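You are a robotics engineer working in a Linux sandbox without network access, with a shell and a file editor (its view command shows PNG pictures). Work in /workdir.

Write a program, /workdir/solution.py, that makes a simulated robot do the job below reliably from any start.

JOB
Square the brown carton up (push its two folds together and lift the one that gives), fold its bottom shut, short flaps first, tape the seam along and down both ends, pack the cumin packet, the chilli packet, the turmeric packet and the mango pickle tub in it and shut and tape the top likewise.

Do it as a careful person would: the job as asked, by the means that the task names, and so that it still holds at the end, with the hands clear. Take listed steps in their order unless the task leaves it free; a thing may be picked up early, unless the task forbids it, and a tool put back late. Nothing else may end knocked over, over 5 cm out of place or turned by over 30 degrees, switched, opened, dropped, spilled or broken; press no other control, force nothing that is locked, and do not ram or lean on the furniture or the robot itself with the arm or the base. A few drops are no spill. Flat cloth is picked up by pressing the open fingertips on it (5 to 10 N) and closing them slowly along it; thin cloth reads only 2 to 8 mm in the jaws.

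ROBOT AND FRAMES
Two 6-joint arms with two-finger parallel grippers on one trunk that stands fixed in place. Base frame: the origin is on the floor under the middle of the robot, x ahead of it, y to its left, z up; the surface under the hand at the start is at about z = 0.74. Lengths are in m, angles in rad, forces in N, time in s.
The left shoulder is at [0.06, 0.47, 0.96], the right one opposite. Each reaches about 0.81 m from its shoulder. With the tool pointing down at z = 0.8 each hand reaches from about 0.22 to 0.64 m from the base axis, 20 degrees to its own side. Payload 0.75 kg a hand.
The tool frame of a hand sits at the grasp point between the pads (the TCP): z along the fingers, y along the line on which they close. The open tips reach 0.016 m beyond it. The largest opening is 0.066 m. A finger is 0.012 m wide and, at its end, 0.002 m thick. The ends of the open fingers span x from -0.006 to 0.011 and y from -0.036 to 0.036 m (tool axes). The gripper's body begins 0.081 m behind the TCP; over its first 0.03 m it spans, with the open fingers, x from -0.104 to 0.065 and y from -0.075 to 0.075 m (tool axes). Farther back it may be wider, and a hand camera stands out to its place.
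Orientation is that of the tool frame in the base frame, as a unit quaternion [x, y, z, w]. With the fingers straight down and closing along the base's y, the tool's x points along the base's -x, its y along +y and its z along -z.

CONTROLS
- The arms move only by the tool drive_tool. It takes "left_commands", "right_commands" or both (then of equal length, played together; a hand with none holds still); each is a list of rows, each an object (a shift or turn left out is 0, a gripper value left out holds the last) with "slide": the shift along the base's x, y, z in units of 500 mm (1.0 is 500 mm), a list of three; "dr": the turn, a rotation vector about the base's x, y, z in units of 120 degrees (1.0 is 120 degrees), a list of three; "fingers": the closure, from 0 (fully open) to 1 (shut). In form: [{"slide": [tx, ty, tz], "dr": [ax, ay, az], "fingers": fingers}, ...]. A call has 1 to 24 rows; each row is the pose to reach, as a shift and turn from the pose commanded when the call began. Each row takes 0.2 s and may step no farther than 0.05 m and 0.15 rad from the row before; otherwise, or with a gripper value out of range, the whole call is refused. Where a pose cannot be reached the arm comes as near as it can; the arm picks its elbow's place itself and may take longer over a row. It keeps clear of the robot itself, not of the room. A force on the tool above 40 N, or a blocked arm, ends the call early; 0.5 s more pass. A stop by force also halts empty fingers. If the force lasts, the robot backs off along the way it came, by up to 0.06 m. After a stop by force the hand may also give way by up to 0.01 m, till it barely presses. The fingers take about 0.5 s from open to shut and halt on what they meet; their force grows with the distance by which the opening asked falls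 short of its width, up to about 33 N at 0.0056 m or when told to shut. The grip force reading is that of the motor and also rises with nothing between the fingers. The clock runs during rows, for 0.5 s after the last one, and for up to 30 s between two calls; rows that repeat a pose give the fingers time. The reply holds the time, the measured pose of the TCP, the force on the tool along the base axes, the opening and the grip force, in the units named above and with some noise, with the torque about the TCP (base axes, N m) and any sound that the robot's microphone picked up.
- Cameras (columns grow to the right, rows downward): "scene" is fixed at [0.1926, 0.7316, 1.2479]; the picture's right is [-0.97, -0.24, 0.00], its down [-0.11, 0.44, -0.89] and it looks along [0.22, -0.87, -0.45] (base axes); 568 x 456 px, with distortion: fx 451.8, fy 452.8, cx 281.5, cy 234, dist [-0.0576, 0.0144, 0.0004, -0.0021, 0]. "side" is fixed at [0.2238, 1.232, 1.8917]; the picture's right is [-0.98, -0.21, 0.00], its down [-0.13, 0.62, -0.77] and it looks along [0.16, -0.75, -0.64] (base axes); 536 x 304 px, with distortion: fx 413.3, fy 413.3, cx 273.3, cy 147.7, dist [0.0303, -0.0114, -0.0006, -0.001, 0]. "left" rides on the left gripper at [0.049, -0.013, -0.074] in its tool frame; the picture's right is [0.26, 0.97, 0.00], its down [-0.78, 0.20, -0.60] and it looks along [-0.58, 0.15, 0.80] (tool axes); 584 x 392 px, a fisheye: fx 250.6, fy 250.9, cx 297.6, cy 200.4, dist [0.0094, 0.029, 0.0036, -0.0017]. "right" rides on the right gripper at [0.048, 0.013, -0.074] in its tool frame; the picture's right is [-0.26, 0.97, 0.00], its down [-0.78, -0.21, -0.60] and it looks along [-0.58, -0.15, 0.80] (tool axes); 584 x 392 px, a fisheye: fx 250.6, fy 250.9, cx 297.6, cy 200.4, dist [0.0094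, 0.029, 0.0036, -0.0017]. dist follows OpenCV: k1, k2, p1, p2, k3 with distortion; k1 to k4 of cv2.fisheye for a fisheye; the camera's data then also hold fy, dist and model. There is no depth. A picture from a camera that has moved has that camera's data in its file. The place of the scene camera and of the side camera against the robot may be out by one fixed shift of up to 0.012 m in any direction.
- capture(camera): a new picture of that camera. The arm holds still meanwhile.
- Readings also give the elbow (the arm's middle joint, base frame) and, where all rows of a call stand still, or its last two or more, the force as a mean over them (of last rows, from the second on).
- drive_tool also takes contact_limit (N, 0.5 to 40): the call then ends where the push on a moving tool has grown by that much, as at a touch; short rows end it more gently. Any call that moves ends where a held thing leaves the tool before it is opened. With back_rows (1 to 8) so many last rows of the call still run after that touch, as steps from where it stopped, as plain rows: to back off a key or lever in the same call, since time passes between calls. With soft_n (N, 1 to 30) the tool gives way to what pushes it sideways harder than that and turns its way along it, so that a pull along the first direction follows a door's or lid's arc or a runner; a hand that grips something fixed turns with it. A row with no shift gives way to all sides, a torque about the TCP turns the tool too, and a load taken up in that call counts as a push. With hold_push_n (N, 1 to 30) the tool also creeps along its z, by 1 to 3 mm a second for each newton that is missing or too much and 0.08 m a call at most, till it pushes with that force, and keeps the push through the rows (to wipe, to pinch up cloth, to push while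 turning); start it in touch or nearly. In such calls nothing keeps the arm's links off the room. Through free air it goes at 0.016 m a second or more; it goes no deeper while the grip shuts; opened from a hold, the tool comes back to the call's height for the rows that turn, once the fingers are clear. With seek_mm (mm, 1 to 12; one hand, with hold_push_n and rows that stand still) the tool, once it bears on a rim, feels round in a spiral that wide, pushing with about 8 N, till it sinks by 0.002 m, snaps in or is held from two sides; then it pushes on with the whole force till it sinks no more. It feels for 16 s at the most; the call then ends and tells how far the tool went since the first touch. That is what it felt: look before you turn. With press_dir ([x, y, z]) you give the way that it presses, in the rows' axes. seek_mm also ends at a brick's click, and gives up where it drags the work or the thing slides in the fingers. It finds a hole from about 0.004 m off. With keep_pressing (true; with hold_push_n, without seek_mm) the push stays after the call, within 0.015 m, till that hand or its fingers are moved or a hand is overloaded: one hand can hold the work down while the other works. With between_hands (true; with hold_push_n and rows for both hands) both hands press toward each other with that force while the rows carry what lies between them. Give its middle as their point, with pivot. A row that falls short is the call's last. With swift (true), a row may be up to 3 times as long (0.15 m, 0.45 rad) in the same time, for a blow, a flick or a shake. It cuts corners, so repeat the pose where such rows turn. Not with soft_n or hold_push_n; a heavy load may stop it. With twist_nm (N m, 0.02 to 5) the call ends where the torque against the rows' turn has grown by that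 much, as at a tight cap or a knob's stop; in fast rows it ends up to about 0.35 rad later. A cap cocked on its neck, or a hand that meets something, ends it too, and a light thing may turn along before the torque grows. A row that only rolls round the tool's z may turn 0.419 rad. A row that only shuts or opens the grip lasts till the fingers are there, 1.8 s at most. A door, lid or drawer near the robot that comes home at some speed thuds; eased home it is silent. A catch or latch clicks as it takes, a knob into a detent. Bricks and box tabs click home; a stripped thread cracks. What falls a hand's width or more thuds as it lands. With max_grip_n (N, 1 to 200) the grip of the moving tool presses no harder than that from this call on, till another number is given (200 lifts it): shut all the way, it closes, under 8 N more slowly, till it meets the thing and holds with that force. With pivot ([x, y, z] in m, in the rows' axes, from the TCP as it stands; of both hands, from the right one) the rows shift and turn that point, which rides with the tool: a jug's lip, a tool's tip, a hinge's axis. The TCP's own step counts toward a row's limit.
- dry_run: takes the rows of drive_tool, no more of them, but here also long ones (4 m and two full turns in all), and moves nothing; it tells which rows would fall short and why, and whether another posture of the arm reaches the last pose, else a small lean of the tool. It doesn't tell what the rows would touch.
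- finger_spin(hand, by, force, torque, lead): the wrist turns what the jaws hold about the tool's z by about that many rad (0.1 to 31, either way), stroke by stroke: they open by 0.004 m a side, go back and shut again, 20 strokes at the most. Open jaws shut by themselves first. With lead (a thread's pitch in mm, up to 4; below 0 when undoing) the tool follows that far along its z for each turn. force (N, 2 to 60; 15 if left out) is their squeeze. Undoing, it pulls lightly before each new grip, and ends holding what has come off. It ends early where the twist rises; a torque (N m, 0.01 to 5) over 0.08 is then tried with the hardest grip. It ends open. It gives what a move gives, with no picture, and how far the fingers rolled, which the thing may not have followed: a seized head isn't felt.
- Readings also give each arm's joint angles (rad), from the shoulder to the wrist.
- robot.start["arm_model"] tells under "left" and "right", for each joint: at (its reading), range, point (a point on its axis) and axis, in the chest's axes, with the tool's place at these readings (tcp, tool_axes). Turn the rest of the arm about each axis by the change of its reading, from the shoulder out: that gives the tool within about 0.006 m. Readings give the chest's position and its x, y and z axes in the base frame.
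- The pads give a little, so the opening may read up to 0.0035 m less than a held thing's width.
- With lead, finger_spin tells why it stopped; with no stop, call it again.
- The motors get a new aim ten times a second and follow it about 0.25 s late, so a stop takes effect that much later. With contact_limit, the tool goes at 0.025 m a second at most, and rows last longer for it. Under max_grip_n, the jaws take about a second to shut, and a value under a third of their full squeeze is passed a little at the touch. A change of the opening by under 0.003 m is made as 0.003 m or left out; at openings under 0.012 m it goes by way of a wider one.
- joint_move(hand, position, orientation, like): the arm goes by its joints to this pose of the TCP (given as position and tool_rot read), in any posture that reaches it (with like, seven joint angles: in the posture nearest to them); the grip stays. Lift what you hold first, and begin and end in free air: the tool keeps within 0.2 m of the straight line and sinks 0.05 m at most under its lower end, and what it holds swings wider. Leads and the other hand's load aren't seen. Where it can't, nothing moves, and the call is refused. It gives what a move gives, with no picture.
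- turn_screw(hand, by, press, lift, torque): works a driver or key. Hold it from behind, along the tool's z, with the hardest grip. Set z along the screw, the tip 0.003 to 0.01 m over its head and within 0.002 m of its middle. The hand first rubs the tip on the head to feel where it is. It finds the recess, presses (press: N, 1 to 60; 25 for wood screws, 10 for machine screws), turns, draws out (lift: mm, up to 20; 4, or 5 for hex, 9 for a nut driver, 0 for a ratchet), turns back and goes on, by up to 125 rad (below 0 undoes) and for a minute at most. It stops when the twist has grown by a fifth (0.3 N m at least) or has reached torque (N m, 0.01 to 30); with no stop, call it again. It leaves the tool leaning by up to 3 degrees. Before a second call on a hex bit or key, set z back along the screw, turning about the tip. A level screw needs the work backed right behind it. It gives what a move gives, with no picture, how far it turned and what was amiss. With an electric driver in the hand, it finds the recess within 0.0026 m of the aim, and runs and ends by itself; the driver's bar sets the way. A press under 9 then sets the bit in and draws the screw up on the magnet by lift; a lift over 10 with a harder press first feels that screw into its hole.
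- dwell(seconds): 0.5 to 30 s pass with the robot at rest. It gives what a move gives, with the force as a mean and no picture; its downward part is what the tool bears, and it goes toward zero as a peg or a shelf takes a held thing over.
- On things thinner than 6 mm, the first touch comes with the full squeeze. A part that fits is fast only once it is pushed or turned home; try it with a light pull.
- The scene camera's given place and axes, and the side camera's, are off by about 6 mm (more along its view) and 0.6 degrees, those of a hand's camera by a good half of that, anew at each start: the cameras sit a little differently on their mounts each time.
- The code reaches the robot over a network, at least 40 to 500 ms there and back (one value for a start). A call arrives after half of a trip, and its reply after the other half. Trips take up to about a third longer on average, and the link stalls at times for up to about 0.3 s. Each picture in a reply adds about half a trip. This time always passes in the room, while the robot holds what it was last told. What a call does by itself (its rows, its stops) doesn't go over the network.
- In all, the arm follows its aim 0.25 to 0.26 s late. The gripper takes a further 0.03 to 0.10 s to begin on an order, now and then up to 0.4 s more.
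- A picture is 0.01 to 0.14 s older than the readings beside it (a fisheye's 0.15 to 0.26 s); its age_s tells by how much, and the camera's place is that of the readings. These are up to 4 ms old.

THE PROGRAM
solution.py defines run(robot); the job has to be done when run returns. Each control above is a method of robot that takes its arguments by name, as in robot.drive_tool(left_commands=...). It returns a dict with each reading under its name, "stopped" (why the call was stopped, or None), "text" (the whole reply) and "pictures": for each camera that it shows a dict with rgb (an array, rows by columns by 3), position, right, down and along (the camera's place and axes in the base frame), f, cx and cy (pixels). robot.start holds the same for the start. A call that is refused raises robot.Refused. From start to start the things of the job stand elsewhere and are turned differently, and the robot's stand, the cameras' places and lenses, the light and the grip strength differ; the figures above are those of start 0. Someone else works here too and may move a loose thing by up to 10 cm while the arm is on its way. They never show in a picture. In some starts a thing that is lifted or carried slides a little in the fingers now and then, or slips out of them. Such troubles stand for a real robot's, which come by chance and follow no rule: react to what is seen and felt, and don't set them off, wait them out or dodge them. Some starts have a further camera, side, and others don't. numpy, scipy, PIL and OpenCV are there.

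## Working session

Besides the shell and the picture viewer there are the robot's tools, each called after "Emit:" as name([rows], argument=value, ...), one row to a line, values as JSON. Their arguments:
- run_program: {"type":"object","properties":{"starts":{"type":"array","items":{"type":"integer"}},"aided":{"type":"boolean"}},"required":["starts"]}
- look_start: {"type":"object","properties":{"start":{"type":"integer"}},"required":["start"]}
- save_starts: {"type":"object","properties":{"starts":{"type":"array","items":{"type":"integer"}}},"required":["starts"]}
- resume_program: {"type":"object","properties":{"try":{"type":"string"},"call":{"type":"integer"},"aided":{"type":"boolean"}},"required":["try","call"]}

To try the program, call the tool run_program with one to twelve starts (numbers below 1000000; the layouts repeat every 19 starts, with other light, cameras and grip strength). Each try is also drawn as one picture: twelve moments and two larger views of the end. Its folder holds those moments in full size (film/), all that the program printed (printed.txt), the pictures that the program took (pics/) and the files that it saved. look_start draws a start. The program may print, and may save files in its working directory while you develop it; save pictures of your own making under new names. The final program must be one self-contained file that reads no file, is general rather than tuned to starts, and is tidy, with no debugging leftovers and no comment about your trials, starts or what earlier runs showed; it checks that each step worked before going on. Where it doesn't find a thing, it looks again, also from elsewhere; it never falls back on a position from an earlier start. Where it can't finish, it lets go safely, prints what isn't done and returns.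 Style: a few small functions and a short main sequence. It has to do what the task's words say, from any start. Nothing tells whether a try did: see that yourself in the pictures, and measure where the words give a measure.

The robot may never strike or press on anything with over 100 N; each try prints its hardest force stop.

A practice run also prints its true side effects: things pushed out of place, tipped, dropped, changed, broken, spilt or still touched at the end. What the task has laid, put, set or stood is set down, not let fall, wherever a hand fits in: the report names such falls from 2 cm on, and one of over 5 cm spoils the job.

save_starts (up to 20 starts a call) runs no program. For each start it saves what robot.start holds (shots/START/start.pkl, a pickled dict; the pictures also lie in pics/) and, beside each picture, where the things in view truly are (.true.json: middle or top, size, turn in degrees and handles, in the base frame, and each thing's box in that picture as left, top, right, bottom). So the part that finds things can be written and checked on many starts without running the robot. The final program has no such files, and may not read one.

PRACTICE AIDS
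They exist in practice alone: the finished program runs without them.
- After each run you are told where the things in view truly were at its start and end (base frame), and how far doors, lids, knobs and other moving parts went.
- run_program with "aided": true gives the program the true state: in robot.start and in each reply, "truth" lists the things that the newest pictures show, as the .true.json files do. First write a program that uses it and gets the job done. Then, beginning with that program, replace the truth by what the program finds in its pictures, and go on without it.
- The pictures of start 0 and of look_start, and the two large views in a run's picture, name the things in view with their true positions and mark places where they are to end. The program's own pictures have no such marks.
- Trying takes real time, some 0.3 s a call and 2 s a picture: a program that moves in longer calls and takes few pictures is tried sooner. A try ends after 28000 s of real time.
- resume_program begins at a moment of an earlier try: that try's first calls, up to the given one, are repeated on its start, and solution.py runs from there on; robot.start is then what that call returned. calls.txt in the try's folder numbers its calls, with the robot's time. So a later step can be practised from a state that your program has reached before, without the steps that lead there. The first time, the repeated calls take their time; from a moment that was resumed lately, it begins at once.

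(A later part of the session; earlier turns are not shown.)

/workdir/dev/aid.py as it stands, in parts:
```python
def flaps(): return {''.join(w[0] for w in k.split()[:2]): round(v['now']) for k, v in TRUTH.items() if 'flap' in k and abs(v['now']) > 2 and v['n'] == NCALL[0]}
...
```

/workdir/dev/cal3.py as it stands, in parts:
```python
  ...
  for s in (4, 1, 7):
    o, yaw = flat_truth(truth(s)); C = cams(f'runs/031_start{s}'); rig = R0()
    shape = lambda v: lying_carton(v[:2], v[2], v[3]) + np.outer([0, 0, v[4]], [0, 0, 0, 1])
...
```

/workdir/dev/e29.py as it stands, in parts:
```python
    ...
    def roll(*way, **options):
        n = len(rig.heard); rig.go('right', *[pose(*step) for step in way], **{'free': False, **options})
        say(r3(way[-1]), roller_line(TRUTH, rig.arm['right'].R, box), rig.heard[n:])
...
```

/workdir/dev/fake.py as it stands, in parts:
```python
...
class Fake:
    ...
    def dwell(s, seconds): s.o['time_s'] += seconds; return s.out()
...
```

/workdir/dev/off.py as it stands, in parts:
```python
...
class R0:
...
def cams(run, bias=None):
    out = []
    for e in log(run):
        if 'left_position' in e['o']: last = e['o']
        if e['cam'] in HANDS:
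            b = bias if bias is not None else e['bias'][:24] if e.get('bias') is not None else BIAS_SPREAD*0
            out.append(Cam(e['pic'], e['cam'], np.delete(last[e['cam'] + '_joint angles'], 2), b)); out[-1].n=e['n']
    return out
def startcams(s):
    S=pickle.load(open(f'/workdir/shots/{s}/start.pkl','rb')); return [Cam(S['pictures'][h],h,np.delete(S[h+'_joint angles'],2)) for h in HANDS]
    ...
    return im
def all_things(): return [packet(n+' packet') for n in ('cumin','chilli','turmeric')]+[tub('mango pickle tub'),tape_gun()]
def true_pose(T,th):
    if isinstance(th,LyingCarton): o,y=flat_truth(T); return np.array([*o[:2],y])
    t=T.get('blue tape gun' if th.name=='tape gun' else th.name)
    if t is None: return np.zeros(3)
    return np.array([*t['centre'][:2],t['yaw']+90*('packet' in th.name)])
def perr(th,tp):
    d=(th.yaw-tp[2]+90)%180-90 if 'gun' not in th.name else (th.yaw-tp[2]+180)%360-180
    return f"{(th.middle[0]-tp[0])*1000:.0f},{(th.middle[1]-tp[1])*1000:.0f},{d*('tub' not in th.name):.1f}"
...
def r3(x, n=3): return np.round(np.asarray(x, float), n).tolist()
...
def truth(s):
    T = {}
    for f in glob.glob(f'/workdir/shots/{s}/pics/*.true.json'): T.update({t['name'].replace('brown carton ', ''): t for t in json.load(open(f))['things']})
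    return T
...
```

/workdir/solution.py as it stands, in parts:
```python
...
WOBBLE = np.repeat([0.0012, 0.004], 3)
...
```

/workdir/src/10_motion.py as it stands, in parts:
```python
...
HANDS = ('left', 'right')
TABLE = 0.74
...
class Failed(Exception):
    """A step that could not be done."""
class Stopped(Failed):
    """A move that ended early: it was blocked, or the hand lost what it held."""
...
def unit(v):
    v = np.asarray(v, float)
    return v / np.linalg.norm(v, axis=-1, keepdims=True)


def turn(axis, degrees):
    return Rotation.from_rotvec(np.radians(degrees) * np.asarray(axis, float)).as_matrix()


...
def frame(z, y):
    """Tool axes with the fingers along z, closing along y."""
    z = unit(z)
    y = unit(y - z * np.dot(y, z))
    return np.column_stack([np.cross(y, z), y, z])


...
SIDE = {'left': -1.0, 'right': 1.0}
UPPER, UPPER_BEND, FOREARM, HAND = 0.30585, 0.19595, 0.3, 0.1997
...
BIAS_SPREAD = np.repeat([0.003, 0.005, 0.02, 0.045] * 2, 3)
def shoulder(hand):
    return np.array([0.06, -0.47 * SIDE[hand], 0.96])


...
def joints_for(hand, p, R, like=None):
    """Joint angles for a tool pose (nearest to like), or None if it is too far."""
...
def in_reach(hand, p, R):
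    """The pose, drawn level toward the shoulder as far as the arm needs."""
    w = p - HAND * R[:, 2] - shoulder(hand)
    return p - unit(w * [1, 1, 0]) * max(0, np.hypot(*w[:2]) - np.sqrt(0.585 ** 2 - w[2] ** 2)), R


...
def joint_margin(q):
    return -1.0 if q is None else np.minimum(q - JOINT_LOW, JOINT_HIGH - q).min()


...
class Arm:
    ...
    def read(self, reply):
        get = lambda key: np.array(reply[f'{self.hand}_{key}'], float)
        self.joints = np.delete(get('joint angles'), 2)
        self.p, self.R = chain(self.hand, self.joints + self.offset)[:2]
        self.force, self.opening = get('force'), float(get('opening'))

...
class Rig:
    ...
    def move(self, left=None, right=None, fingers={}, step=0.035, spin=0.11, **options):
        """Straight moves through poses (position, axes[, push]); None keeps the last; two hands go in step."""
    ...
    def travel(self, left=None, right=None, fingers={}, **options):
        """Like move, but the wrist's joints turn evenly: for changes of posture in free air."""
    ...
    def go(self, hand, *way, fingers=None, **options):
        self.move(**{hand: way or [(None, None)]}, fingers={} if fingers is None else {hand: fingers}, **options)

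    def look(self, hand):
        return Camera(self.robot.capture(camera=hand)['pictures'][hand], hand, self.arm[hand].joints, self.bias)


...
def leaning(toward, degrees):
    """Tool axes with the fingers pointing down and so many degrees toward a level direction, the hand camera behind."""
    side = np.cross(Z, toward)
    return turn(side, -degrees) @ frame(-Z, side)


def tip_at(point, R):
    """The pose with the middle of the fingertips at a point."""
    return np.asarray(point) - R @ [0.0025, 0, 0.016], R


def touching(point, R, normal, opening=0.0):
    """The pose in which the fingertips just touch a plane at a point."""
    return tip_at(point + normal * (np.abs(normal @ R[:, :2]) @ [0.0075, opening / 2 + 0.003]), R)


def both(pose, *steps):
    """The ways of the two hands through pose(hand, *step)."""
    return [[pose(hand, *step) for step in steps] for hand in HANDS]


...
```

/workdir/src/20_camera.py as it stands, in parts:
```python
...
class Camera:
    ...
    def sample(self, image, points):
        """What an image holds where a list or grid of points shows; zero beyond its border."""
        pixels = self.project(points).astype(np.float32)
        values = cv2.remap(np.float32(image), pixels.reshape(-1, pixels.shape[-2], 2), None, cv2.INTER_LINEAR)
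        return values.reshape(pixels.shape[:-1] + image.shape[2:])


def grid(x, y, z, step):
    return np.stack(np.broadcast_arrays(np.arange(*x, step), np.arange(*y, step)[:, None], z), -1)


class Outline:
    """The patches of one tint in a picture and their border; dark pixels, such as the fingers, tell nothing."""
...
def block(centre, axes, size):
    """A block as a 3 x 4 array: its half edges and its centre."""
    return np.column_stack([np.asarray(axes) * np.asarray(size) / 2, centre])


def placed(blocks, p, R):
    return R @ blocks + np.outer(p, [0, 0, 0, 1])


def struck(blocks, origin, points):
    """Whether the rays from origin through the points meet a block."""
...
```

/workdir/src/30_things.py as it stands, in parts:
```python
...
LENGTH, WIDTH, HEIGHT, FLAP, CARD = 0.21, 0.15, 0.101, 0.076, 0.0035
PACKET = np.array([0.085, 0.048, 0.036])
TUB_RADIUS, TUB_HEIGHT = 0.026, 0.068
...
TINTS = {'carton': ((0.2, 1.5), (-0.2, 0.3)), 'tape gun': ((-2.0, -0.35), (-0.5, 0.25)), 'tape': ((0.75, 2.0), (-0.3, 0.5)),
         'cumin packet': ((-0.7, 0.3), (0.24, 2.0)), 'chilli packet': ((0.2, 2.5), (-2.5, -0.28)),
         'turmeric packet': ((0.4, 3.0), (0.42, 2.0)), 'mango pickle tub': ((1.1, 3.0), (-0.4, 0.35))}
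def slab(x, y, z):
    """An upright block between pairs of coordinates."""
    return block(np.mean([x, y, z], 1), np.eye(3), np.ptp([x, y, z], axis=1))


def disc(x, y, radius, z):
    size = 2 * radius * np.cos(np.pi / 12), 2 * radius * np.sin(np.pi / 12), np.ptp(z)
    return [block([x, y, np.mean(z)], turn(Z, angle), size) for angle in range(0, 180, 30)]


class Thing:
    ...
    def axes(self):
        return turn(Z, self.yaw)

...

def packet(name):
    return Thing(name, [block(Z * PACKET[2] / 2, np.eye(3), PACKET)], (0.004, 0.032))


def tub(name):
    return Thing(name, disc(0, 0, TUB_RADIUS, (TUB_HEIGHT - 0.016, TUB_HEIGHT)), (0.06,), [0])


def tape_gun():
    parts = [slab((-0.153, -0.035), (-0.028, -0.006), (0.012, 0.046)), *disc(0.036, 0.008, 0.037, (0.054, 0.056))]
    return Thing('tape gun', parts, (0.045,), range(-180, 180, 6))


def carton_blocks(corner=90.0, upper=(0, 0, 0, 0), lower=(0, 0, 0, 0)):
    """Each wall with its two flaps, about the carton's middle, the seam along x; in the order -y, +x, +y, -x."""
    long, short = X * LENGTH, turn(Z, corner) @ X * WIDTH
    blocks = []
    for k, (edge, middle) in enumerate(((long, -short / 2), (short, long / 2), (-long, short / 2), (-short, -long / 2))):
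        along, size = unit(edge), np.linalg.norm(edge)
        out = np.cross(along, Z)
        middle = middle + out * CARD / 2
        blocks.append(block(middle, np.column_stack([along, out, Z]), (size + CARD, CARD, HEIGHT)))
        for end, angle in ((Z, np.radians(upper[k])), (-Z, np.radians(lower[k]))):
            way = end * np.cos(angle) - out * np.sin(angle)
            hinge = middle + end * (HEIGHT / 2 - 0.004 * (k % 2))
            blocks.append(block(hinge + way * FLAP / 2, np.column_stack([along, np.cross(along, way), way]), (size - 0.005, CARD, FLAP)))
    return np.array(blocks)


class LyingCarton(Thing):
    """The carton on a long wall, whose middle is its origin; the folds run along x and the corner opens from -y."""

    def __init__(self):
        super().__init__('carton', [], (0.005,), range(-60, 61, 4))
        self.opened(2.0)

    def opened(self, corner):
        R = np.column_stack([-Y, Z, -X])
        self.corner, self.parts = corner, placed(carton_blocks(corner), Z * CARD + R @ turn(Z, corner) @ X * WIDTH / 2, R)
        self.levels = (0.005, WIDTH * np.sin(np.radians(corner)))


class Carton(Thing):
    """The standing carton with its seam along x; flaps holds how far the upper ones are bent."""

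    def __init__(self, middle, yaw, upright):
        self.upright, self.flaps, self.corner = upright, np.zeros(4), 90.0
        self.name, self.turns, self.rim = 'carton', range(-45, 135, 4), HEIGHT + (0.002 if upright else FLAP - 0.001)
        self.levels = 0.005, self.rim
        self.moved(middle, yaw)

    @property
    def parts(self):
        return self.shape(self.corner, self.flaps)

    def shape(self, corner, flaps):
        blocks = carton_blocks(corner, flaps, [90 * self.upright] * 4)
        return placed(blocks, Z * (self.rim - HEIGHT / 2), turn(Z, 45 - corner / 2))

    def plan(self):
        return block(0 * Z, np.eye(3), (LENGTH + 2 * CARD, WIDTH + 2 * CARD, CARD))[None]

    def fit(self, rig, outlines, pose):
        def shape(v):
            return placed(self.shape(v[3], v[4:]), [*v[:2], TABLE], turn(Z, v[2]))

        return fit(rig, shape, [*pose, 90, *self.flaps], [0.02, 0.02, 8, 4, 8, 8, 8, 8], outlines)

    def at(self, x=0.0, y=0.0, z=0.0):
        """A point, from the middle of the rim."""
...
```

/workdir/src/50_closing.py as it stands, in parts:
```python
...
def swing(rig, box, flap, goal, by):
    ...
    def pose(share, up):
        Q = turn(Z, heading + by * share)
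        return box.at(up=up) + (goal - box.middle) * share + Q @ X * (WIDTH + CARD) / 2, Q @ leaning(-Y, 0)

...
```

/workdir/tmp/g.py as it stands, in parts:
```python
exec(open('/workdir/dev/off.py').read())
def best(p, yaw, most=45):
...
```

```bash
cd /workdir; python3 - <<'E'
s=open('src/30_things.py').read()
a=s.index("class LyingCarton"); 
s=s[:a]+'''class LyingCarton(Thing):
    """The carton on a long wall, whose middle is its origin; the folds run along x and the corner opens from -y."""

    def __init__(self):
        super().__init__('carton', [], (), range(-60, 61, 4))
        self.opened(2.0)

    def shape(self, corner):
        R = np.column_stack([-Y, Z, -X])
        return placed(carton_blocks(corner), Z * CARD + R @ turn(Z, corner) @ X * WIDTH / 2, R)

    def opened(self, corner):
        self.corner, self.parts, self.levels = corner, self.shape(corner), (0.005, WIDTH * np.sin(np.radians(corner)))

    def fit(self, rig, outlines, pose, **options):
        values, share = fit(rig, lambda v: placed(self.shape(v[3]), [*v[:2], TABLE], turn(Z, v[2])), [*pose, self.corner],
                            [0.02, 0.02, 8, 1 + self.corner / 10], outlines, **options)
        self.opened(values[3])
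        return values[:3], share


class Carton(Thing):
    """The standing carton with its seam along x; flaps holds how far the upper ones are bent."""

    def __init__(self, middle, yaw, upright):
        self.name, self.turns, self.upright, self.flaps = 'carton', range(-45, 135, 4), upright, np.zeros(4)
        self.rim = HEIGHT + (0.002 if upright else FLAP - 0.001)
        self.levels = 0.005, self.rim
        self.moved(middle, yaw)

    def moved(self, middle, yaw):
        """The seam's heading is kept between -45 and 135 degrees."""
        halves = int((yaw + 45) // 180)
        super().moved(middle, yaw - 180 * halves)
        self.flaps = np.roll(self.flaps, 2 * halves)

    def at(self, x=0.0, y=0.0, z=0.0):
        """A point, from the middle of the rim."""
        return super().at(x, y, z + self.rim)

    def flap(self, index, angle, radius, sideways=0.0):
        """A point on the outer face of an upper flap, and that face's normal."""
        out = turn(Z, self.yaw + 90 * (index - 1)) @ X
        side = np.cross(Z, out)
        bend = turn(side, -angle)
        hinge = self.at(z=-0.004 * (index % 2)) + out * ((LENGTH if index % 2 else WIDTH) + CARD) / 2
        return hinge + bend @ (Z * radius + out * CARD / 2) + side * sideways, bend @ out

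    def shape(self, values):
        x, y, yaw, corner, *flaps = values
        return placed(carton_blocks(corner, flaps, [90 * self.upright] * 4), [x, y, TABLE + self.rim - HEIGHT / 2], turn(Z, yaw + 45 - corner / 2))

    def blocks(self):
        return self.shape([*self.middle[:2], self.yaw, 90, *self.flaps])

    def plan(self):
        return block(0 * Z, np.eye(3), (LENGTH + 2 * CARD, WIDTH + 2 * CARD, CARD))[None]

    def fit(self, rig, outlines, pose):
        return fit(rig, self.shape, [*pose, 90, *self.flaps], [0.02, 0.02, 8, 4, 8, 8, 8, 8], outlines)

    def read_flaps(self, outlines):
        """Corrects the bend of each flap where the pictures speak against it."""
        for k in range(4):
            probes = np.array([self.flap(k, *spot)[0] for spot in product(range(0, 91, 15), (0.045, 0.066), np.linspace(-0.05, 0.05, 5))])
            expected, scores = self.flaps[k], {}
            for angle in (expected, *range(0, 91, 15)):
                self.flaps[k] = angle
                scores[angle] = sum(struck(self.blocks(), o.camera.p, probes) @ o.camera.sample(o.vote, probes) for o in outlines)
            self.flaps[k] = max(scores, key=lambda angle: scores[angle] - abs(angle - expected) / 12)


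# ---------------------------------------------------------------- finding things

CELL = 0.004
VIEWS = (55, 55), (85, 62), (35, 50)
CALIBRATION_VIEWS = ((55, 55), (40, 50, 0.3, 35), (60, 50, 0.3, 100), (120, 50, 0.3, 100), (120, 40, 0.37, 35),
                     (120, 40, 0.37, -100), (60, 60, 0.37, -100), (60, 60, 0.37, -35))


def rough_pose(thing, outlines):
    """How well and where the thing's plan best matches a top view made of the pictures."""
    table = grid((0.12, 0.78), (-0.5, 0.55), TABLE, CELL)
    votes = np.array([o.camera.sample(o.vote, table + Z * z) for o in outlines for z in thing.levels])
    view = np.where(votes.min(0) < -0.5, -1, votes.max(0))
    span = int(np.abs(thing.plan()[:, :2]).sum(2).max() * 1.5 / CELL) + 6
    cells = grid(*[(-span * CELL, (span + 0.5) * CELL)] * 2, 0, CELL)
    plan = np.float32(struck(thing.plan(), Z * 100, cells.reshape(-1, 3))).reshape(cells.shape[:2])
    border = cv2.dilate(plan, np.ones((9, 9))) - cv2.dilate(plan, np.ones((3, 3)))
    pattern, best = plan / plan.sum() - border / border.sum(), (-np.inf,)
    for yaw in thing.turns:
        turned = cv2.warpAffine(pattern, cv2.getRotationMatrix2D((span, span), -yaw, 1), plan.shape)
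        score = cv2.filter2D(view, -1, turned, borderType=cv2.BORDER_CONSTANT) / 2
        best = max(best, (score.max(), *table.reshape(-1, 3)[score.argmax(), :2], yaw))
    return best[0], best[1:]


def recognise(rig, thing, cameras, **options):
    """Takes the thing's pose from the pictures; tells whether it was found in them."""
    thing.outlines = [Outline(camera, TINTS[thing.name]) for camera in cameras]
    score, pose = rough_pose(thing, thing.outlines)
    pose, share = thing.fit(rig, thing.outlines, pose, **options)
    found = score > 0.3 and share > 0.5
    if found:
        thing.moved(pose[:2], pose[2])
    return found


def viewpoint(hand, target, heading, elevation, distance=0.4, spin=0):
    """A pose from which the hand's camera sees the target clear of the fingers."""
    R = leaning(turn(Z, SIDE[hand] * heading) @ X, 76 - elevation)
    sight = R @ turn(Y, -14) @ Z
    R = turn(sight, SIDE[hand] * spin) @ R
    return in_reach(hand, target - sight * distance - R @ [0.049, 0, -0.074], R)


def survey(rig, target, *view):
    rig.travel(*both(viewpoint, (target, *view)), fingers=dict(left=0, right=0))
    return [rig.look(hand) for hand in HANDS]


def search(rig, *things):
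    """Looks for things, from other places while one is missing; gives those that were not found."""
    for view in VIEWS:
        if things:
            cameras = survey(rig, np.mean([thing.middle + Z * max(thing.levels) * 0.7 for thing in things], 0), *view)
            things = [thing for thing in things if not recognise(rig, thing, cameras)]
    return things


def locate(rig, *things):
    for thing in search(rig, *things):
        raise Failed(f'the {thing.name} was not found')


def calibrate(rig, flat):
    """Finds the errors of the joints' readings and of the cameras from many views of the flat carton."""
    for _ in range(2):
        locate(rig, flat)
        target = flat.at(0, -WIDTH / 2)
        outlines = [Outline(camera, TINTS['carton']) for view in CALIBRATION_VIEWS for camera in survey(rig, target, *view)]
        pose, share = flat.fit(rig, outlines, [*flat.middle[:2], flat.yaw], learn=True)
        if share > 0.7:
            return flat.moved(pose[:2], pose[2])
        rig.calibrate(BIAS_SPREAD * 0, np.diag(BIAS_SPREAD ** -2))
    raise Failed('the cameras could not be calibrated')


'''
open('src/30_things.py','w').write(s)
E
cat > tmp/t.py <<'E'
exec(open('dev/off.py').read()); import time
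ims=[]
for s in range(19):
    T=truth(s); C=startcams(s); rig=R0(); line=f'{s:2d}'; t0=time.time()
    for th in [LyingCarton()]+all_things():
        ol=[Outline(c,TINTS[th.name]) for c in C]; sc,pose=rough_pose(th,ol); pose,sh=th.fit(rig,ol,pose,wobble=np.repeat([0.005,0.04],3)); th.moved(pose[:2],pose[2])
        line+=f" | {th.name[:4]} {sc:.2f} {sh:.2f} {perr(th,true_pose(T,th))}"
    print(line,f'{time.time()-t0:.1f}s')
for s in (4,1,7):
    T=truth(s); C=cams(f'runs/031_start{s}',BIAS_SPREAD*0); rig=R0(); f=LyingCarton(); t0=time.time()
    print(recognise(rig,f,[C[0],C[16]]),perr(f,true_pose(T,f)))
    pose,sh=f.fit(rig,[Outline(c,TINTS['carton']) for c in C[::2]],[*f.middle[:2],f.yaw],learn=True); f.moved(pose[:2],pose[2]); print(s,sh,perr(f,true_pose(T,f)),f.corner,time.time()-t0)
    C=cams(f'runs/031_start{s}',rig.bias)
    for k in range(0,16,3):
        line=''
        for th in [LyingCarton()]+all_things():
            ol=[Outline(c,TINTS[th.name]) for c in (C[k],C[k+16])]; sc,pose=rough_pose(th,ol); pose,sh=th.fit(rig,ol,pose); th.moved(pose[:2],pose[2])
            line+=f" | {th.name[:4]} {sc:.2f} {sh:.2f} {perr(th,true_pose(T,th))}"
        print(line)
E
time python3 tmp/t.py
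```

```text
 0 | cart 0.69 0.98 -1,0,0.3 | cumi 0.83 0.99 12,3,-0.3 | chil 0.42 0.24 -160,505,12.9 | turm 0.73 1.00 34,-10,1.3 | mang 0.85 1.00 51,-10,0.0 | tape 0.42 0.70 22,-5,-0.9 2.8s
 1 | cart 0.92 0.99 2,-3,-1.5 | cumi 0.96 1.00 3,-12,-0.5 | chil 0.60 0.38 -198,495,22.5 | turm 0.88 1.00 6,-5,-0.9 | mang 0.90 0.83 -2,-9,0.0 | tape 0.82 0.75 -8,-9,-1.2 2.7s
 2 | cart 0.83 0.99 -2,-5,-0.1 | cumi 0.97 1.00 1,-9,5.1 | chil 0.84 0.98 6,-14,3.9 | turm 0.60 0.73 14,-12,-5.6 | mang 0.92 0.91 1,-16,0.0 | tape 0.45 0.70 88,-48,143.0 3.0s
 3 | cart 0.87 0.97 9,10,0.0 | cumi 0.88 1.00 16,6,-1.1 | chil 0.89 0.95 15,4,-0.0 | turm 0.67 0.99 19,-2,-0.7 | mang 0.87 1.00 31,-4,-0.0 | tape 0.53 0.77 15,3,-1.2 2.8s
 4 | cart 0.73 0.98 5,-1,-0.3 | cumi 0.98 1.00 10,8,-2.0 | chil 0.86 1.00 5,5,-3.0 | turm 0.90 0.95 3,-1,2.1 | mang 0.89 0.69 -2,-5,0.0 | tape 0.47 0.86 73,-32,117.9 2.6s
 5 | cart 0.70 0.98 1,0,1.3 | cumi 0.96 0.96 1,10,0.9 | chil 0.33 0.35 20,-10,83.8 | turm 0.44 0.94 26,-15,1.6 | mang 0.88 0.97 33,-18,0.0 | tape 0.47 0.82 15,-13,2.3 2.8s
 6 | cart 0.78 0.98 5,4,-1.7 | cumi 0.92 1.00 11,11,-2.1 | chil 0.75 0.78 11,12,-1.8 | turm 0.68 0.97 20,7,0.4 | mang 0.84 0.77 5,20,-0.0 | tape 0.38 0.30 -87,20,177.6 2.5s
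 7 | cart 0.61 0.98 -10,-3,0.3 | cumi 0.96 0.98 -12,-3,2.3 | chil 0.46 0.30 -104,-646,-36.0 | turm 0.28 0.00 -64,-469,49.0 | mang 0.31 0.00 -109,439,-0.0 | tape 0.25 0.00 676,-260,-60.0 2.6s
 8 | cart 0.61 0.90 10,2,5.3 | cumi 0.69 1.00 11,18,5.6 | chil 0.67 0.41 -210,528,61.9 | turm 0.32 0.00 23,-251,87.0 | mang 0.32 0.00 -290,-208,-0.0 | tape 0.52 0.39 379,-339,-170.9 2.8s
 9 | cart 0.79 0.98 1,-2,2.9 | cumi 0.93 0.85 5,13,2.4 | chil 0.37 0.68 -8,11,-11.3 | turm 0.35 0.00 -52,-344,-32.0 | mang 0.74 0.92 8,30,0.0 | tape 0.56 0.60 27,-2,6.2 2.7s
10 | cart 0.79 0.95 15,1,-3.4 | cumi 0.97 1.00 17,-4,-6.3 | chil 0.81 1.00 1,-4,-4.3 | turm 0.90 0.90 4,-10,-3.1 | mang 0.42 0.39 -22,-11,0.0 | tape 0.26 0.80 57,-28,115.9 2.6s
11 | cart 0.81 0.99 -2,5,2.3 | cumi 0.56 0.50 -342,-519,-12.3 | chil 0.59 0.23 -178,483,-1.8 | turm 0.72 0.98 7,-5,4.1 | mang 0.90 1.00 26,-0,0.0 | tape 0.90 0.65 27,-4,2.4 2.7s
12 | cart 0.81 0.98 0,4,-1.8 | cumi 0.73 1.00 3,-1,-2.8 | chil 0.78 1.00 -3,-6,-1.9 | turm 0.43 0.58 12,10,2.8 | mang 0.90 1.00 15,9,-0.0 | tape 0.59 0.84 -1,-0,0.5 3.5s
13 | cart 0.83 0.99 -6,-1,-3.3 | cumi 0.72 0.97 -6,-15,-1.4 | chil 0.49 0.42 -122,-564,40.8 | turm 0.32 0.00 142,-204,-64.0 | mang 0.33 0.00 -102,372,-0.0 | tape 0.67 0.89 394,-242,-0.3 3.6s
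14 | cart 0.78 0.99 0,12,2.2 | cumi 0.96 1.00 3,21,2.1 | chil 0.69 0.97 6,20,4.2 | turm 0.31 0.00 -47,-379,-88.0 | mang 0.33 0.00 -219,-242,-0.0 | tape 0.43 0.19 366,-267,47.4 5.8s
15 | cart 0.88 0.99 1,7,-0.2 | cumi 1.00 1.00 0,-1,-2.0 | chil 0.67 0.36 -199,480,17.0 | turm 0.78 0.88 15,22,3.7 | mang 0.48 0.89 29,19,0.0 | tape 0.46 0.81 11,4,1.5 3.4s
16 | cart 0.88 0.98 -6,0,2.1 | cumi 0.57 0.34 -75,-474,-19.2 | chil 0.34 1.00 -5,9,2.3 | turm 0.88 0.94 3,9,1.1 | mang 0.88 0.56 4,16,-0.0 | tape 0.84 0.95 13,2,3.0 3.5s
17 | cart 0.63 0.98 -6,-0,2.1 | cumi 0.98 1.00 -15,2,3.4 | chil 0.67 0.46 -235,470,59.9 | turm 0.28 0.00 -105,55,-69.0 | mang 0.32 0.00 -165,347,0.0 | tape 0.59 0.91 431,-290,5.5 3.2s
18 | cart 0.83 0.96 -8,-6,-3.1 | cumi 0.98 1.00 3,-10,-1.8 | chil 0.59 0.39 -240,507,-83.9 | turm 0.79 0.47 -64,-4,-5.7 | mang 0.67 0.38 -86,-6,0.0 | tape 0.61 0.45 -6,-1,-2.2 3.4s
True -2,16,-2.7
4 0.966338880484115 14,-1,-0.0 2.4536267897621804 12.659196853637695
 | cart 0.84 0.95 14,-2,-0.0 | cumi 0.60 0.23 -28,-542,1.3 | chil 0.78 0.86 16,-1,-0.4 | turm 0.85 0.96 17,-1,0.3 | mang 0.93 0.70 12,-2,0.0 | tape 0.64 0.76 16,-4,0.3
 | cart 0.89 0.97 14,-1,-0.4 | cumi 0.94 1.00 19,2,0.1 | chil 0.51 0.57 18,6,10.9 | turm 0.98 1.00 19,3,-0.4 | mang 0.87 0.82 16,2,0.0 | tape 0.73 0.94 16,-1,0.7
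 | cart 0.87 0.97 13,-2,0.0 | cumi 0.68 0.48 -28,-553,-41.0 | chil 0.63 0.65 -167,398,56.6 | turm 0.92 0.99 17,-2,0.0 | mang 0.94 0.89 15,1,0.0 | tape 0.82 0.88 15,-3,2.8
 | cart 0.93 0.98 14,-0,0.1 | cumi 0.67 0.98 15,2,0.2 | chil 0.93 0.97 15,-0,-1.5 | turm 0.93 0.98 17,-1,-0.2 | mang 0.76 0.60 10,-5,0.0 | tape 0.79 0.84 18,2,3.1
 | cart 0.93 0.97 13,-2,0.1 | cumi 0.67 0.97 15,1,-0.2 | chil 0.67 0.86 15,-1,0.8 | turm 0.65 0.73 17,-1,2.4 | mang 0.86 0.79 13,-4,0.0 | tape 0.63 0.70 17,-1,0.3
 | cart 0.92 0.98 14,-0,-0.0 | cumi 0.99 1.00 16,4,0.7 | chil 0.88 1.00 16,2,0.5 | turm 0.94 1.00 17,1,-0.6 | mang 0.91 0.83 14,-2,0.0 | tape 0.85 0.73 18,-0,2.9
True 1,2,-0.9
1 0.9807901413555636 0,-1,-0.0 2.200108321251744 9.710435152053833
 | cart 0.92 0.98 0,0,0.2 | cumi 0.79 0.97 2,1,0.0 | chil 0.88 1.00 1,0,-0.5 | turm 0.57 0.96 2,-1,0.2 | mang 0.31 0.00 -386,-104,0.0 | tape 0.63 0.86 0,-1,2.1
 | cart 0.87 0.99 2,-2,-0.4 | cumi 0.92 1.00 3,-1,0.4 | chil 0.74 0.89 3,-2,-0.5 | turm 0.74 0.85 4,-2,1.5 | mang 0.86 0.61 -4,-4,0.0 | tape 0.81 0.75 -0,-1,-0.3
 | cart 1.00 0.98 0,-0,-0.1 | cumi 0.78 0.85 3,2,0.2 | chil 0.87 0.97 1,-1,-0.5 | turm 0.68 0.99 2,-2,-0.0 | mang 0.95 0.82 -1,1,0.0 | tape 0.77 0.70 0,1,0.2
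 | cart 0.86 0.99 1,-1,-0.2 | cumi 0.59 0.72 -324,-504,87.4 | chil 0.75 0.92 2,-6,-6.9 | turm 0.39 0.79 4,-1,1.7 | mang 0.90 0.69 -1,3,0.0 | tape 0.54 0.92 0,-0,-0.2
 | cart 0.93 0.97 0,-0,0.0 | cumi 0.70 1.00 3,1,0.2 | chil 0.67 0.99 3,0,-0.3 | turm 0.59 0.92 6,-2,-0.3 | mang 0.81 0.77 0,-4,0.0 | tape 0.73 0.87 1,-2,1.0
 | cart 0.90 0.96 -0,-0,-0.0 | cumi 0.89 1.00 2,-1,-0.1 | chil 0.69 0.84 2,-1,-0.7 | turm 0.86 1.00 2,-2,0.8 | mang 0.30 0.00 -170,316,0.0 | tape 0.69 0.90 -0,-1,1.4
True -9,-7,0.8
7 0.9831849653808111 8,0,-0.5 1.893356199268758 11.970369100570679
 | cart 0.99 0.98 7,1,-0.5 | cumi 0.64 0.99 8,1,-0.3 | chil 0.62 1.00 7,1,-0.4 | turm 0.78 0.85 8,-0,-0.3 | mang 0.32 0.00 -265,-33,-0.0 | tape 0.88 0.63 422,-164,1.7
 | cart 0.95 0.98 8,-0,-0.9 | cumi 0.82 0.96 14,0,-1.1 | chil 0.91 0.99 12,0,-1.0 | turm 0.72 0.76 9,-3,-2.7 | mang 0.38 0.00 -137,403,-0.0 | tape 0.66 0.48 431,-159,4.9
 | cart 0.98 0.99 7,0,-0.4 | cumi 0.70 0.95 8,3,-0.6 | chil 0.97 1.00 8,1,0.2 | turm 0.88 0.98 9,-4,-1.1 | mang 0.69 0.57 16,2,-0.0 | tape 0.67 0.60 430,-166,-0.8
 | cart 0.97 0.98 6,2,-0.1 | cumi 0.97 1.00 7,4,-0.4 | chil 0.76 0.80 3,6,0.7 | turm 0.83 0.83 6,8,-2.0 | mang 0.93 0.79 4,-8,-0.0 | tape 0.80 0.60 427,-162,0.4
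 | cart 0.96 0.98 10,-0,-0.9 | cumi 0.55 0.43 5,-12,81.5 | chil 0.92 1.00 16,-0,-0.4 | turm 0.46 0.74 17,-6,-6.0 | mang 0.41 0.44 6,-7,-0.0 | tape 0.78 0.70 425,-169,-1.6
 | cart 0.91 0.97 6,0,-0.7 | cumi 0.95 1.00 9,-2,-0.3 | chil 0.95 1.00 9,-2,-0.5 | turm 0.37 0.30 -14,-35,-71.1 | mang 0.88 0.44 14,-15,-0.0 | tape 0.63 0.69 422,-174,-0.7
real	2m52.100s
user	2m34.063s
sys	0m2.453s
```

```bash
cd /workdir; python3 - <<'E'
s=open('src/30_things.py').read()
s=s.replace("borderType=cv2.BORDER_CONSTANT","borderType=cv2.BORDER_REPLICATE").replace("found = score > 0.3 and share > 0.5","found = min(score, share) > 0.45 and score + share > 1.35")
s=s.replace("table = grid((0.12, 0.78), (-0.5, 0.55), TABLE, CELL)","table = grid((0.14, 0.76), (-0.48, 0.48), TABLE, CELL)")
open('src/30_things.py','w').write(s)
s=open('src/50_closing.py').read()
s=s.replace("box.at(up=up)","box.at(z=up)")
open('src/50_closing.py','w').write(s)
E
cat > src/40_squaring.py <<'E'
# ---------------------------------------------------------------- squaring the carton up and turning it

def feel_down(rig, *hands):
    """Lowers hands in small steps till each bears on something."""
    for _ in range(12):
        rig.move(**{hand: [(rig.arm[hand].aim[0] - Z * 0.003, None)] for hand in hands}, free=False)
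        hands = [hand for hand in hands if rig.arm[hand].p[2] - rig.arm[hand].aim[0][2] < 0.0015 or rig.arm[hand].force[2] < 9]
        if not hands:
            return
    raise Stopped('nothing was felt under the fingers')


def slide_flat(rig, flat, goal):
    """Both hands press on the flat carton and slide it to the goal, with its folds pointing away."""
    def pose(hand, share, up, push=0.0):
        Q = turn(Z, flat.yaw * (1 - share))
        point = flat.middle + (goal - flat.middle) * share + Q @ [0, 0.05 if hand == 'left' else -0.1, 0.009 + up]
        return *touching(point, Q @ leaning(Y * SIDE[hand], 20), Z, 0.046), -Z * push

    beyond = 1 + 0.008 / max(np.linalg.norm(goal - flat.middle), 0.03)
    rig.travel(*both(pose, (0, 0.08)), fingers=dict(left=0.3, right=0.3))
    rig.move(*both(pose, (0, 0.014)))
    rig.move(*both(pose, (0, 0, 9)), free=False, step=0.01)
    rig.move(*both(pose, (beyond, 0, 9)), free=False, step=0.012, spin=0.05)
    rig.move(*both(pose, (1, 0.05)), free=False)
    flat.moved(goal, 0)


def fold_at(corner):
    """Where the fold that gives stands from the hinge of its wall."""
    return turn(X, -corner) @ -Y * WIDTH


def wedge_under(rig, flat):
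    """The left hand backs the left fold; the right slides along the table till it meets the right fold."""
    def pose(hand, up, gap=0.0):
        if hand == 'left':
            return touching(flat.at(0, LENGTH / 2 + 0.01, up), frame(-Y - Z, Y), Z)
        return touching(flat.at(0, -LENGTH / 2 - WIDTH - 0.017 + gap, up), leaning(Y, 31), Z)

    right = rig.arm['right']
    rig.travel(*both(pose, (0.05,)), fingers=dict(left=1, right=1))
    rig.move(*both(pose, (0.011,)), step=0.015)
    feel_down(rig, *HANDS)
    table = right.p[2] - pose('right', 0)[0][2]
    rig.go('right', pose('right', table + 0.002), free=False)
    rig.go('right', pose('right', table + 0.001, 0.004), step=0.004)
    level = right.aim[0][2]
    for _ in range(8):
        rig.go('right', (right.aim[0] + [0, 0.008, (level - right.p[2]) * 0.6], None), free=False, step=0.004)
        if right.aim[0][1] - right.p[1] > 0.007:
            return
    raise Stopped('the fold was not felt')


def square_up(rig, flat):
    """Pushes the folds together, lifts the right one, and bends the corners well past square so that they stay."""
    def lift(corner, push, down=0.0):
        return hinge + fold_at(corner), None, unit(Y * LENGTH - fold_at(corner)) * push - Z * down

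    def top(corner, up, push=0.0):
        point = flat.at(0, -0.02, 2 * CARD + up) + fold_at(corner)
        return *tip_at(point, frame(turn(X, -36) @ -Z, Y)), -Z * push

    left, right = rig.arm['left'], rig.arm['right']
    wedge_under(rig, flat)
    hinge = right.p - fold_at(2)
    for corner, push in ((2, 15), (10, 20), (20, 18), (35, 15), (50, 14)):
        rig.move([(None, None, -Y * push * 0.7)], [lift(corner, push)], free=False, step=0.008)
    rig.move([(None, None, -Y * 4)], [lift(corner, 7) for corner in (60, 70, 80, 88)], free=False, step=0.014)
    rig.move([(None, None)], [lift(90, 5, 8)], free=False, step=0.014)
    rig.go('left', (left.aim[0] + [0, 0.02, 0.015], None), (left.aim[0] + [0, 0.05, 0.17], None), top(94, 0.03), top(94, 0.012))
    feel_down(rig, 'left')
    up = left.p[2] - top(90, 0)[0][2]
    rig.move([top(corner, up, 8) for corner in (100, 104)], [lift(corner, 3.5, 1) for corner in (96, 100)], free=False, step=0.012)
    rig.go('right', (right.p + [0, -0.02, 0.015], None), (right.p + [0, -0.1, 0.05], None), free=False)
    rig.go('left', *[top(corner, up, 8) for corner in (112, 120, 128, 136)], free=False, step=0.012)
    rig.robot.dwell(seconds=3)
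    rig.go('left', top(125, up, 4), top(112, up, 3), top(100, up + 0.002), top(94, up + 0.008), top(94, up + 0.05), free=False, step=0.016)
    flat.opened(88)


def roll_carton(rig, start, yaw, half, rolls, lift, end, closure):
    """Clamps the carton between the hands' fingertips, lifts it, rolls it about their line and sets it down."""
    def pose(hand, middle, roll, yaw=0.0, gap=0.0):
        Q, s = turn(Z, yaw), SIDE[hand]
        return *tip_at(middle - Q @ Y * s * (half + gap), Q @ turn(Y, roll) @ frame(s * Y, s * Z)), Q @ Y * s * 10 * (gap == 0)

    first, last = rolls
    high = np.array([end[0], end[1], start[2] + lift])
    rig.travel(*both(pose, (start + Z * 0.15, first, yaw, 0.03)), fingers=dict(left=closure, right=closure))
    rig.move(*both(pose, (start, first, yaw, 0.016)))
    rig.move(*both(pose, (start, first, yaw)), free=False, step=0.008)
    rig.move(*both(pose, (start + Z * 0.05, first, yaw), (high, first + 15)), free=False, step=0.015)
    rig.move(*both(pose, (high, (first + last) / 2), (high, last - 10)), free=False)
    rig.move(*both(pose, (end + Z * 0.015, last)), free=False, step=0.015)
    rig.move(*both(pose, (end - Z * 0.003, last)), free=False, step=0.005)
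    rig.move(*both(pose, (end, last, 0, 0.025)), free=False, step=0.01)
    rig.move(*both(pose, (end + Z * 0.15, last, 0, 0.04)), free=False)


def stand_up(rig, flat):
    """Stands the squared carton on its top flaps, its bottom up."""
    start = flat.at(0, -0.087 / np.tan(np.radians(flat.corner)), 0.09)
    end = np.array([0.335, start[1], TABLE + FLAP + HEIGHT / 2 - 0.001])
    roll_carton(rig, start, flat.yaw, LENGTH / 2 + CARD, (-60, 30), 0.085, end, 0)
    return Carton(end - X * 0.009, 90, upright=False)


def turn_over(rig, box, goal):
    roll_carton(rig, box.middle + Z * 0.09, box.yaw, WIDTH / 2 + CARD, (0, 180), 0.1, goal + Z * 0.087, 0.7)
    return Carton(goal, 0, upright=True)


E
cat > src/70_packing.py <<'E'
# ---------------------------------------------------------------- packing

def hand_points():
    """Points on the open fingers, the gripper's body, its cameras and the wrist, in tool axes."""
    points = [(x, s * y, 0.016 - d) for d in np.arange(0, 0.09, 0.012) for s in (-1, 1)
              for x in (-0.006 - d / 4, 0.011 + d / 7) for y in (0.033, 0.036 + d / 2)]
    points += product((-0.032, 0.032), np.linspace(-0.075, 0.075, 7), (-0.081, -0.11))
    points += product((-0.104, 0.065), (-0.025, 0, 0.025), (-0.075, -0.1, -0.13))
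    return np.array(points + list(product((-0.04, 0.04), (-0.035, 0.035), np.linspace(-0.12, -0.24, 5))))


def clearance(points, blocks):
    half = np.linalg.norm(blocks[:, :, :3], axis=1)[:, None]
    beyond = np.abs((points - blocks[:, None, :, 3]) @ (blocks[:, :, :3] / half)) - half
    return (np.linalg.norm(np.maximum(beyond, 0), axis=2) + np.minimum(beyond.max(2), 0)).min()


def grasp_pose(thing, heading, lean, roll, skew):
    ahead = turn(Z, heading + thing.yaw) @ X
    toward = turn(Z, skew) @ ahead
    return tip_at(thing.middle + ahead * thing.grip[0] + Z * (thing.grip[1] - abs(roll) * 0.0002), turn(toward, roll) @ leaning(toward, lean))


def plan_grasp(thing, others):
    """The cheapest grasp that is in reach and keeps clear of the other things: its cost, hand and angles."""
    obstacles = np.array([slab((0, 1), (-1, 1), (0.6, TABLE)), *[other.bulk() for other in others]])
    body = np.vstack([hand_points() - Z * back for back in (0, 0.03, 0.06)])
    ways = product(range(0, 360, 10), (0,), (0,)) if len(thing.turns) == 1 else product((0, 180), (-24, -12, 0, 12, 24), (-24, -12, 0, 12, 24))
    best = (np.inf,)
    for hand, lean, (heading, roll, skew) in product(HANDS, (15, 25, 35, 45, 55), ways):
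        p, R = grasp_pose(thing, heading, lean, roll, skew)
        stretch = np.linalg.norm(p - HAND * R[:, 2] - shoulder(hand))
        q = joints_for(hand, p, R, np.array([0, 0, 0, 0, 1.0, 0]))
        cost = ((lean - 25) / 12) ** 2 + (roll / 12) ** 2 + (skew / 14) ** 2 + (max(stretch - 0.55, 0) / 0.015) ** 2
        if cost < best[0] and joint_margin(q) > 0.15 and q[4] > 0.3:
            cost += (max(0.012 - clearance(p + body @ R.T, obstacles), 0) / 0.004) ** 2 + 0.2 * abs(q[5])
            best = min(best, (cost, hand, (heading, lean, roll, skew)))
    return best


def pick(rig, thing, hand, angles):
    """Aims anew from close by, grips the thing and lifts it."""
    def pose(back, up=0.0):
        p, R = grasp_pose(thing, *angles)
        return p - R[:, 2] * back + Z * up, R

    rig.travel(**{hand: [in_reach(hand, *pose(0.08, 0.14))]}, fingers={hand: 0})
    rig.go(hand, pose(0.08, 0.02), pose(0.05))
    middle, yaw = thing.middle, thing.yaw
    if not recognise(rig, thing, [rig.look(hand)], wobble=WOBBLE / 100) or np.linalg.norm(thing.middle - middle) > 0.025:
        raise Stopped(f'the {thing.name} is not where it was')
    thing.yaw = yaw + (thing.yaw - yaw + 90) % 180 - 90 if len(thing.turns) > 1 else yaw
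    rig.go(hand, pose(0.04))
    rig.go(hand, pose(0), step=0.012)
    rig.go(hand, fingers=1, free=False, max_grip_n=15)
    if abs(rig.arm[hand].opening - thing.width) > 0.008:
        raise Stopped(f'the {thing.name} was missed')
    rig.go(hand, pose(0, 0.03), step=0.012)
    rig.go(hand, in_reach(hand, *pose(0.08, 0.17)))


def inside(box, along, across, up):
    """The fingertips over the floor of the carton, which stands with its seam across the table; across is away from the robot."""
    toward = -box.axes[:, 1] * np.sign(across)
    lean = 25 if across > 0 else np.interp(up, [0.15, 0.21], [25, 8])
    return tip_at(box.at(along, -across, 0.0075 - box.rim + up), leaning(toward, lean))


def place(rig, box, thing, hand, along, across):
    """Lowers the thing between the flaps, sets it on the floor and lets it go."""
    middle = np.sign(across) * 0.018
    rig.travel(**{hand: [inside(box, along / 2, middle, 0.245)]})
    rig.go(hand, inside(box, along / 2, middle, 0.215))
    rig.go(hand, inside(box, along, middle, 0.168), inside(box, along, across, 0.152), inside(box, along, across, thing.grip[1] + 0.012),
           free=False, step=0.015)
    rig.go(hand, inside(box, along, across, thing.grip[1] + 0.001), free=False, step=0.005)
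    rig.go(hand, fingers=0.05, free=False, max_grip_n=200)
    if along:
        push_aside(rig, box, hand, np.sign(along), along, across)
    rig.go(hand, inside(box, 0, across * 0.9, 0.1), inside(box, 0, across * 0.9, 0.152), inside(box, 0, middle, 0.235), free=False)


def push_aside(rig, box, hand, side, along, across):
    """The fingers go down shut beside the packet and open, so that they push it to the end of the carton."""
    near = across - 0.008
    rig.go(hand, inside(box, along, across, 0.058), free=False)
    rig.go(hand, inside(box, -side * 0.012, near, 0.058), fingers=1, free=False)
    rig.go(hand, inside(box, -side * 0.012, near, 0.027), free=False, step=0.01)
    rig.go(hand, *[inside(box, side * s, near, 0.027) for s in np.linspace(-0.009, 0.015, 8)], fingers=(1, 0), free=False)
    rig.go(hand, inside(box, 0, near, 0.043), fingers=0.3, free=False)


def is_packed(rig, box, thing, hand):
    """Looks down into the carton for the thing's tint."""
    rig.travel(**{hand: [viewpoint(hand, box.at(z=-0.05), 80, 80, 0.36)]}, fingers={hand: 0})
    camera = rig.look(hand)
    floor = grid((-0.1, 0.1), (-0.07, 0.07), thing.levels[-1] + 0.0075, CELL) @ box.axes.T + box.middle
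    return (camera.sample(Outline(camera, TINTS[thing.name]).vote, floor) > 0).sum() * CELL ** 2 > 0.0008


E
python3 - <<'E'
s=open('/workdir/src/30_things.py').read()
a=s.index("def packet(name)"); b=s.index("def carton_blocks")
s=s[:a]+'''class Packet(Thing):
    """A packet lying along x; grip is how far ahead of its middle and how high the fingertips hold it."""
    size, width, grip = PACKET, PACKET[1], (0.016, 0.022)

    def __init__(self, name):
        super().__init__(name, [block(Z * PACKET[2] / 2, np.eye(3), PACKET)], (0.004, 0.032))


class Tub(Thing):
    """The tub, known by its lid."""
    size, width, grip = (0.047, 0.047, TUB_HEIGHT), 2 * TUB_RADIUS, (0.008, 0.046)

    def __init__(self, name):
        super().__init__(name, disc(0, 0, TUB_RADIUS, (TUB_HEIGHT - 0.016, TUB_HEIGHT)), (0.06,), [0])


class Gun(Thing):
    """The tape gun lying on its side with its nose along x, known by its handle and the hub of its roll."""
    size = (0.307, 0.125, 0.058)

    def __init__(self):
        parts = [slab((-0.153, -0.035), (-0.028, -0.006), (0.012, 0.046)), *disc(0.036, 0.008, 0.037, (0.054, 0.056))]
        super().__init__('tape gun', parts, (0.045,), range(-180, 180, 6))


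'''+s[b:]
s=s.replace('''    def blocks(self):
        return placed(self.parts, self.middle, self.axes)

''','''    def bulk(self):
        return block(self.middle + Z * self.size[2] / 2, self.axes, self.size)

''')
s=s.replace('''        self.levels = 0.005, self.rim
''','''        self.levels, self.size = (0.005, self.rim), (LENGTH + 2 * CARD, WIDTH + 2 * CARD, self.rim + FLAP)
''')
s=s.replace("""        return block(0 * Z, np.eye(3), (LENGTH + 2 * CARD, WIDTH + 2 * CARD, CARD))[None]""","""        return block(0 * Z, np.eye(3), self.size)[None]""")
open('/workdir/src/30_things.py','w').write(s)
s=open('/workdir/dev/off.py').read()
s=s.replace("[packet(n+' packet') for n in ('cumin','chilli','turmeric')]+[tub('mango pickle tub'),tape_gun()]","[Packet(n+' packet') for n in ('cumin','chilli','turmeric')]+[Tub('mango pickle tub'),Gun()]")
open('/workdir/dev/off.py','w').write(s)
E
cat > tmp/t.py <<'E'
exec(open('dev/off.py').read()); import time
for s in range(19):
    T=truth(s); A=all_things(); line=f'{s:2d}'; t0=time.time()
    for th in A: tp=true_pose(T,th); th.moved(tp[:2],tp[2])
    if A[4].middle[0]==0: A[4].moved([0.43,{7:-0.164,8:-0.3,13:-0.24,14:-0.27,17:-0.29}[s]],0)
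    box=Carton([0.305,0],90,True)
    for k in range(4):
        b=plan_grasp(A[k],A[k+1:]+[box])
        if len(b)==1: line+=f' | NONE {r3(A[k].middle[:2],2)}'; continue
        p,R=grasp_pose(A[k],*b[2]); c=clearance(p+hand_points()@R.T,np.array([o.bulk() for o in A[k+1:]+[box]]))
        line+=f" | {b[0]:4.1f} {b[1][0]} {b[2][1:]} w{np.linalg.norm(p-HAND*R[:,2]-shoulder(b[1])):.2f} c{c*1000:.0f}".replace(', ',',')
    print(line,f'{time.time()-t0:.1f}s')
E
python3 tmp/t.py
```

```text
 0 |  0.9 l (15,0,0) w0.52 c50 |  4.4 l (35,-12,-12) w0.56 c41 |  6.1 r (35,12,-12) w0.56 c5 |  0.0 r (25,0,0) w0.55 c27 1.0s
 1 |  1.5 l (35,0,0) w0.55 c9 |  5.9 l (45,0,-24) w0.55 c13 | 11.6 r (45,0,12) w0.56 c1 |  0.0 r (25,0,0) w0.53 c25 1.1s
 2 |  0.2 l (25,0,0) w0.53 c34 |  5.3 l (25,-12,12) w0.57 c9 |  6.1 l (45,0,24) w0.56 c32 |  0.0 r (25,0,0) w0.55 c12 1.0s
 3 |  3.9 l (25,-12,-12) w0.57 c22 | NONE [0.61, 0.04] | NONE [0.61, -0.04] |  1.0 r (35,0,0) w0.56 c27 0.9s
 4 |  0.1 l (25,0,0) w0.53 c56 |  4.8 l (35,-12,-12) w0.56 c12 |  1.9 r (25,12,0) w0.55 c31 |  0.7 r (35,0,0) w0.54 c26 0.8s
 5 |  2.6 l (25,-12,0) w0.56 c23 |  4.1 l (35,-12,-12) w0.56 c10 | 20.1 r (35,24,24) w0.56 c6 |  0.0 r (25,0,0) w0.55 c42 0.7s
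 6 |  2.1 l (35,0,-12) w0.55 c9 |  1.2 l (35,0,0) w0.56 c34 | NONE [0.59, 0.01] |  0.0 l (25,0,0) w0.47 c174 0.8s
 7 |  3.6 l (25,12,12) w0.56 c43 |  0.0 l (25,0,0) w0.51 c67 | NONE [0.64, 0.06] |  1.4 r (35,0,0) w0.56 c16 0.8s
 8 |  3.0 l (35,0,-12) w0.57 c14 | NONE [0.58, -0.01] |  1.6 r (35,0,12) w0.55 c28 |  0.7 r (35,0,0) w0.55 c27 0.8s
 9 |  3.2 l (45,0,0) w0.56 c34 |  2.4 l (35,0,12) w0.56 c66 | NONE [0.63, -0.06] |  1.1 r (35,0,0) w0.56 c27 0.8s
10 |  0.1 l (25,0,0) w0.50 c45 |  6.8 l (45,-12,-12) w0.55 c7 |  3.3 r (45,0,0) w0.56 c25 |  0.0 r (25,0,0) w0.54 c34 0.8s
11 |  3.8 l (45,0,12) w0.55 c33 |  6.9 l (45,-12,-12) w0.55 c6 |  2.0 r (35,0,-12) w0.56 c15 |  0.7 r (35,0,0) w0.53 c27 0.9s
12 |  6.8 l (35,-12,-24) w0.56 c26 |  5.9 l (45,0,-24) w0.55 c13 | NONE [0.62, -0.05] |  0.0 r (25,0,0) w0.54 c25 0.7s
13 |  1.7 l (35,0,12) w0.55 c61 |  3.2 l (25,-12,0) w0.57 c15 |  6.0 l (45,0,24) w0.56 c35 |  0.5 r (25,0,0) w0.56 c30 0.8s
14 |  4.1 l (35,-12,-12) w0.55 c33 | NONE [0.62, 0.05] | 63.5 r (45,0,24) w0.56 c-18 |  0.7 r (35,0,0) w0.55 c30 0.8s
15 |  1.0 l (25,0,0) w0.56 c54 |  5.9 l (45,0,-24) w0.55 c13 |  6.3 r (45,0,24) w0.56 c35 |  0.7 r (35,0,0) w0.53 c27 0.9s
16 |  4.9 l (45,0,0) w0.56 c7 |  5.9 l (45,0,-24) w0.55 c13 | NONE [0.61, -0.04] |  0.7 r (35,0,0) w0.54 c27 0.5s
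17 |  4.7 l (35,12,12) w0.56 c36 |  5.9 l (45,0,-24) w0.55 c13 |  4.7 r (35,12,12) w0.56 c16 |  1.3 r (35,0,0) w0.56 c43 0.8s
18 |  3.5 l (25,12,12) w0.56 c68 | NONE [0.58, -0.01] |  3.0 r (25,12,12) w0.56 c9 |  0.7 r (35,0,0) w0.53 c30 0.9s
```

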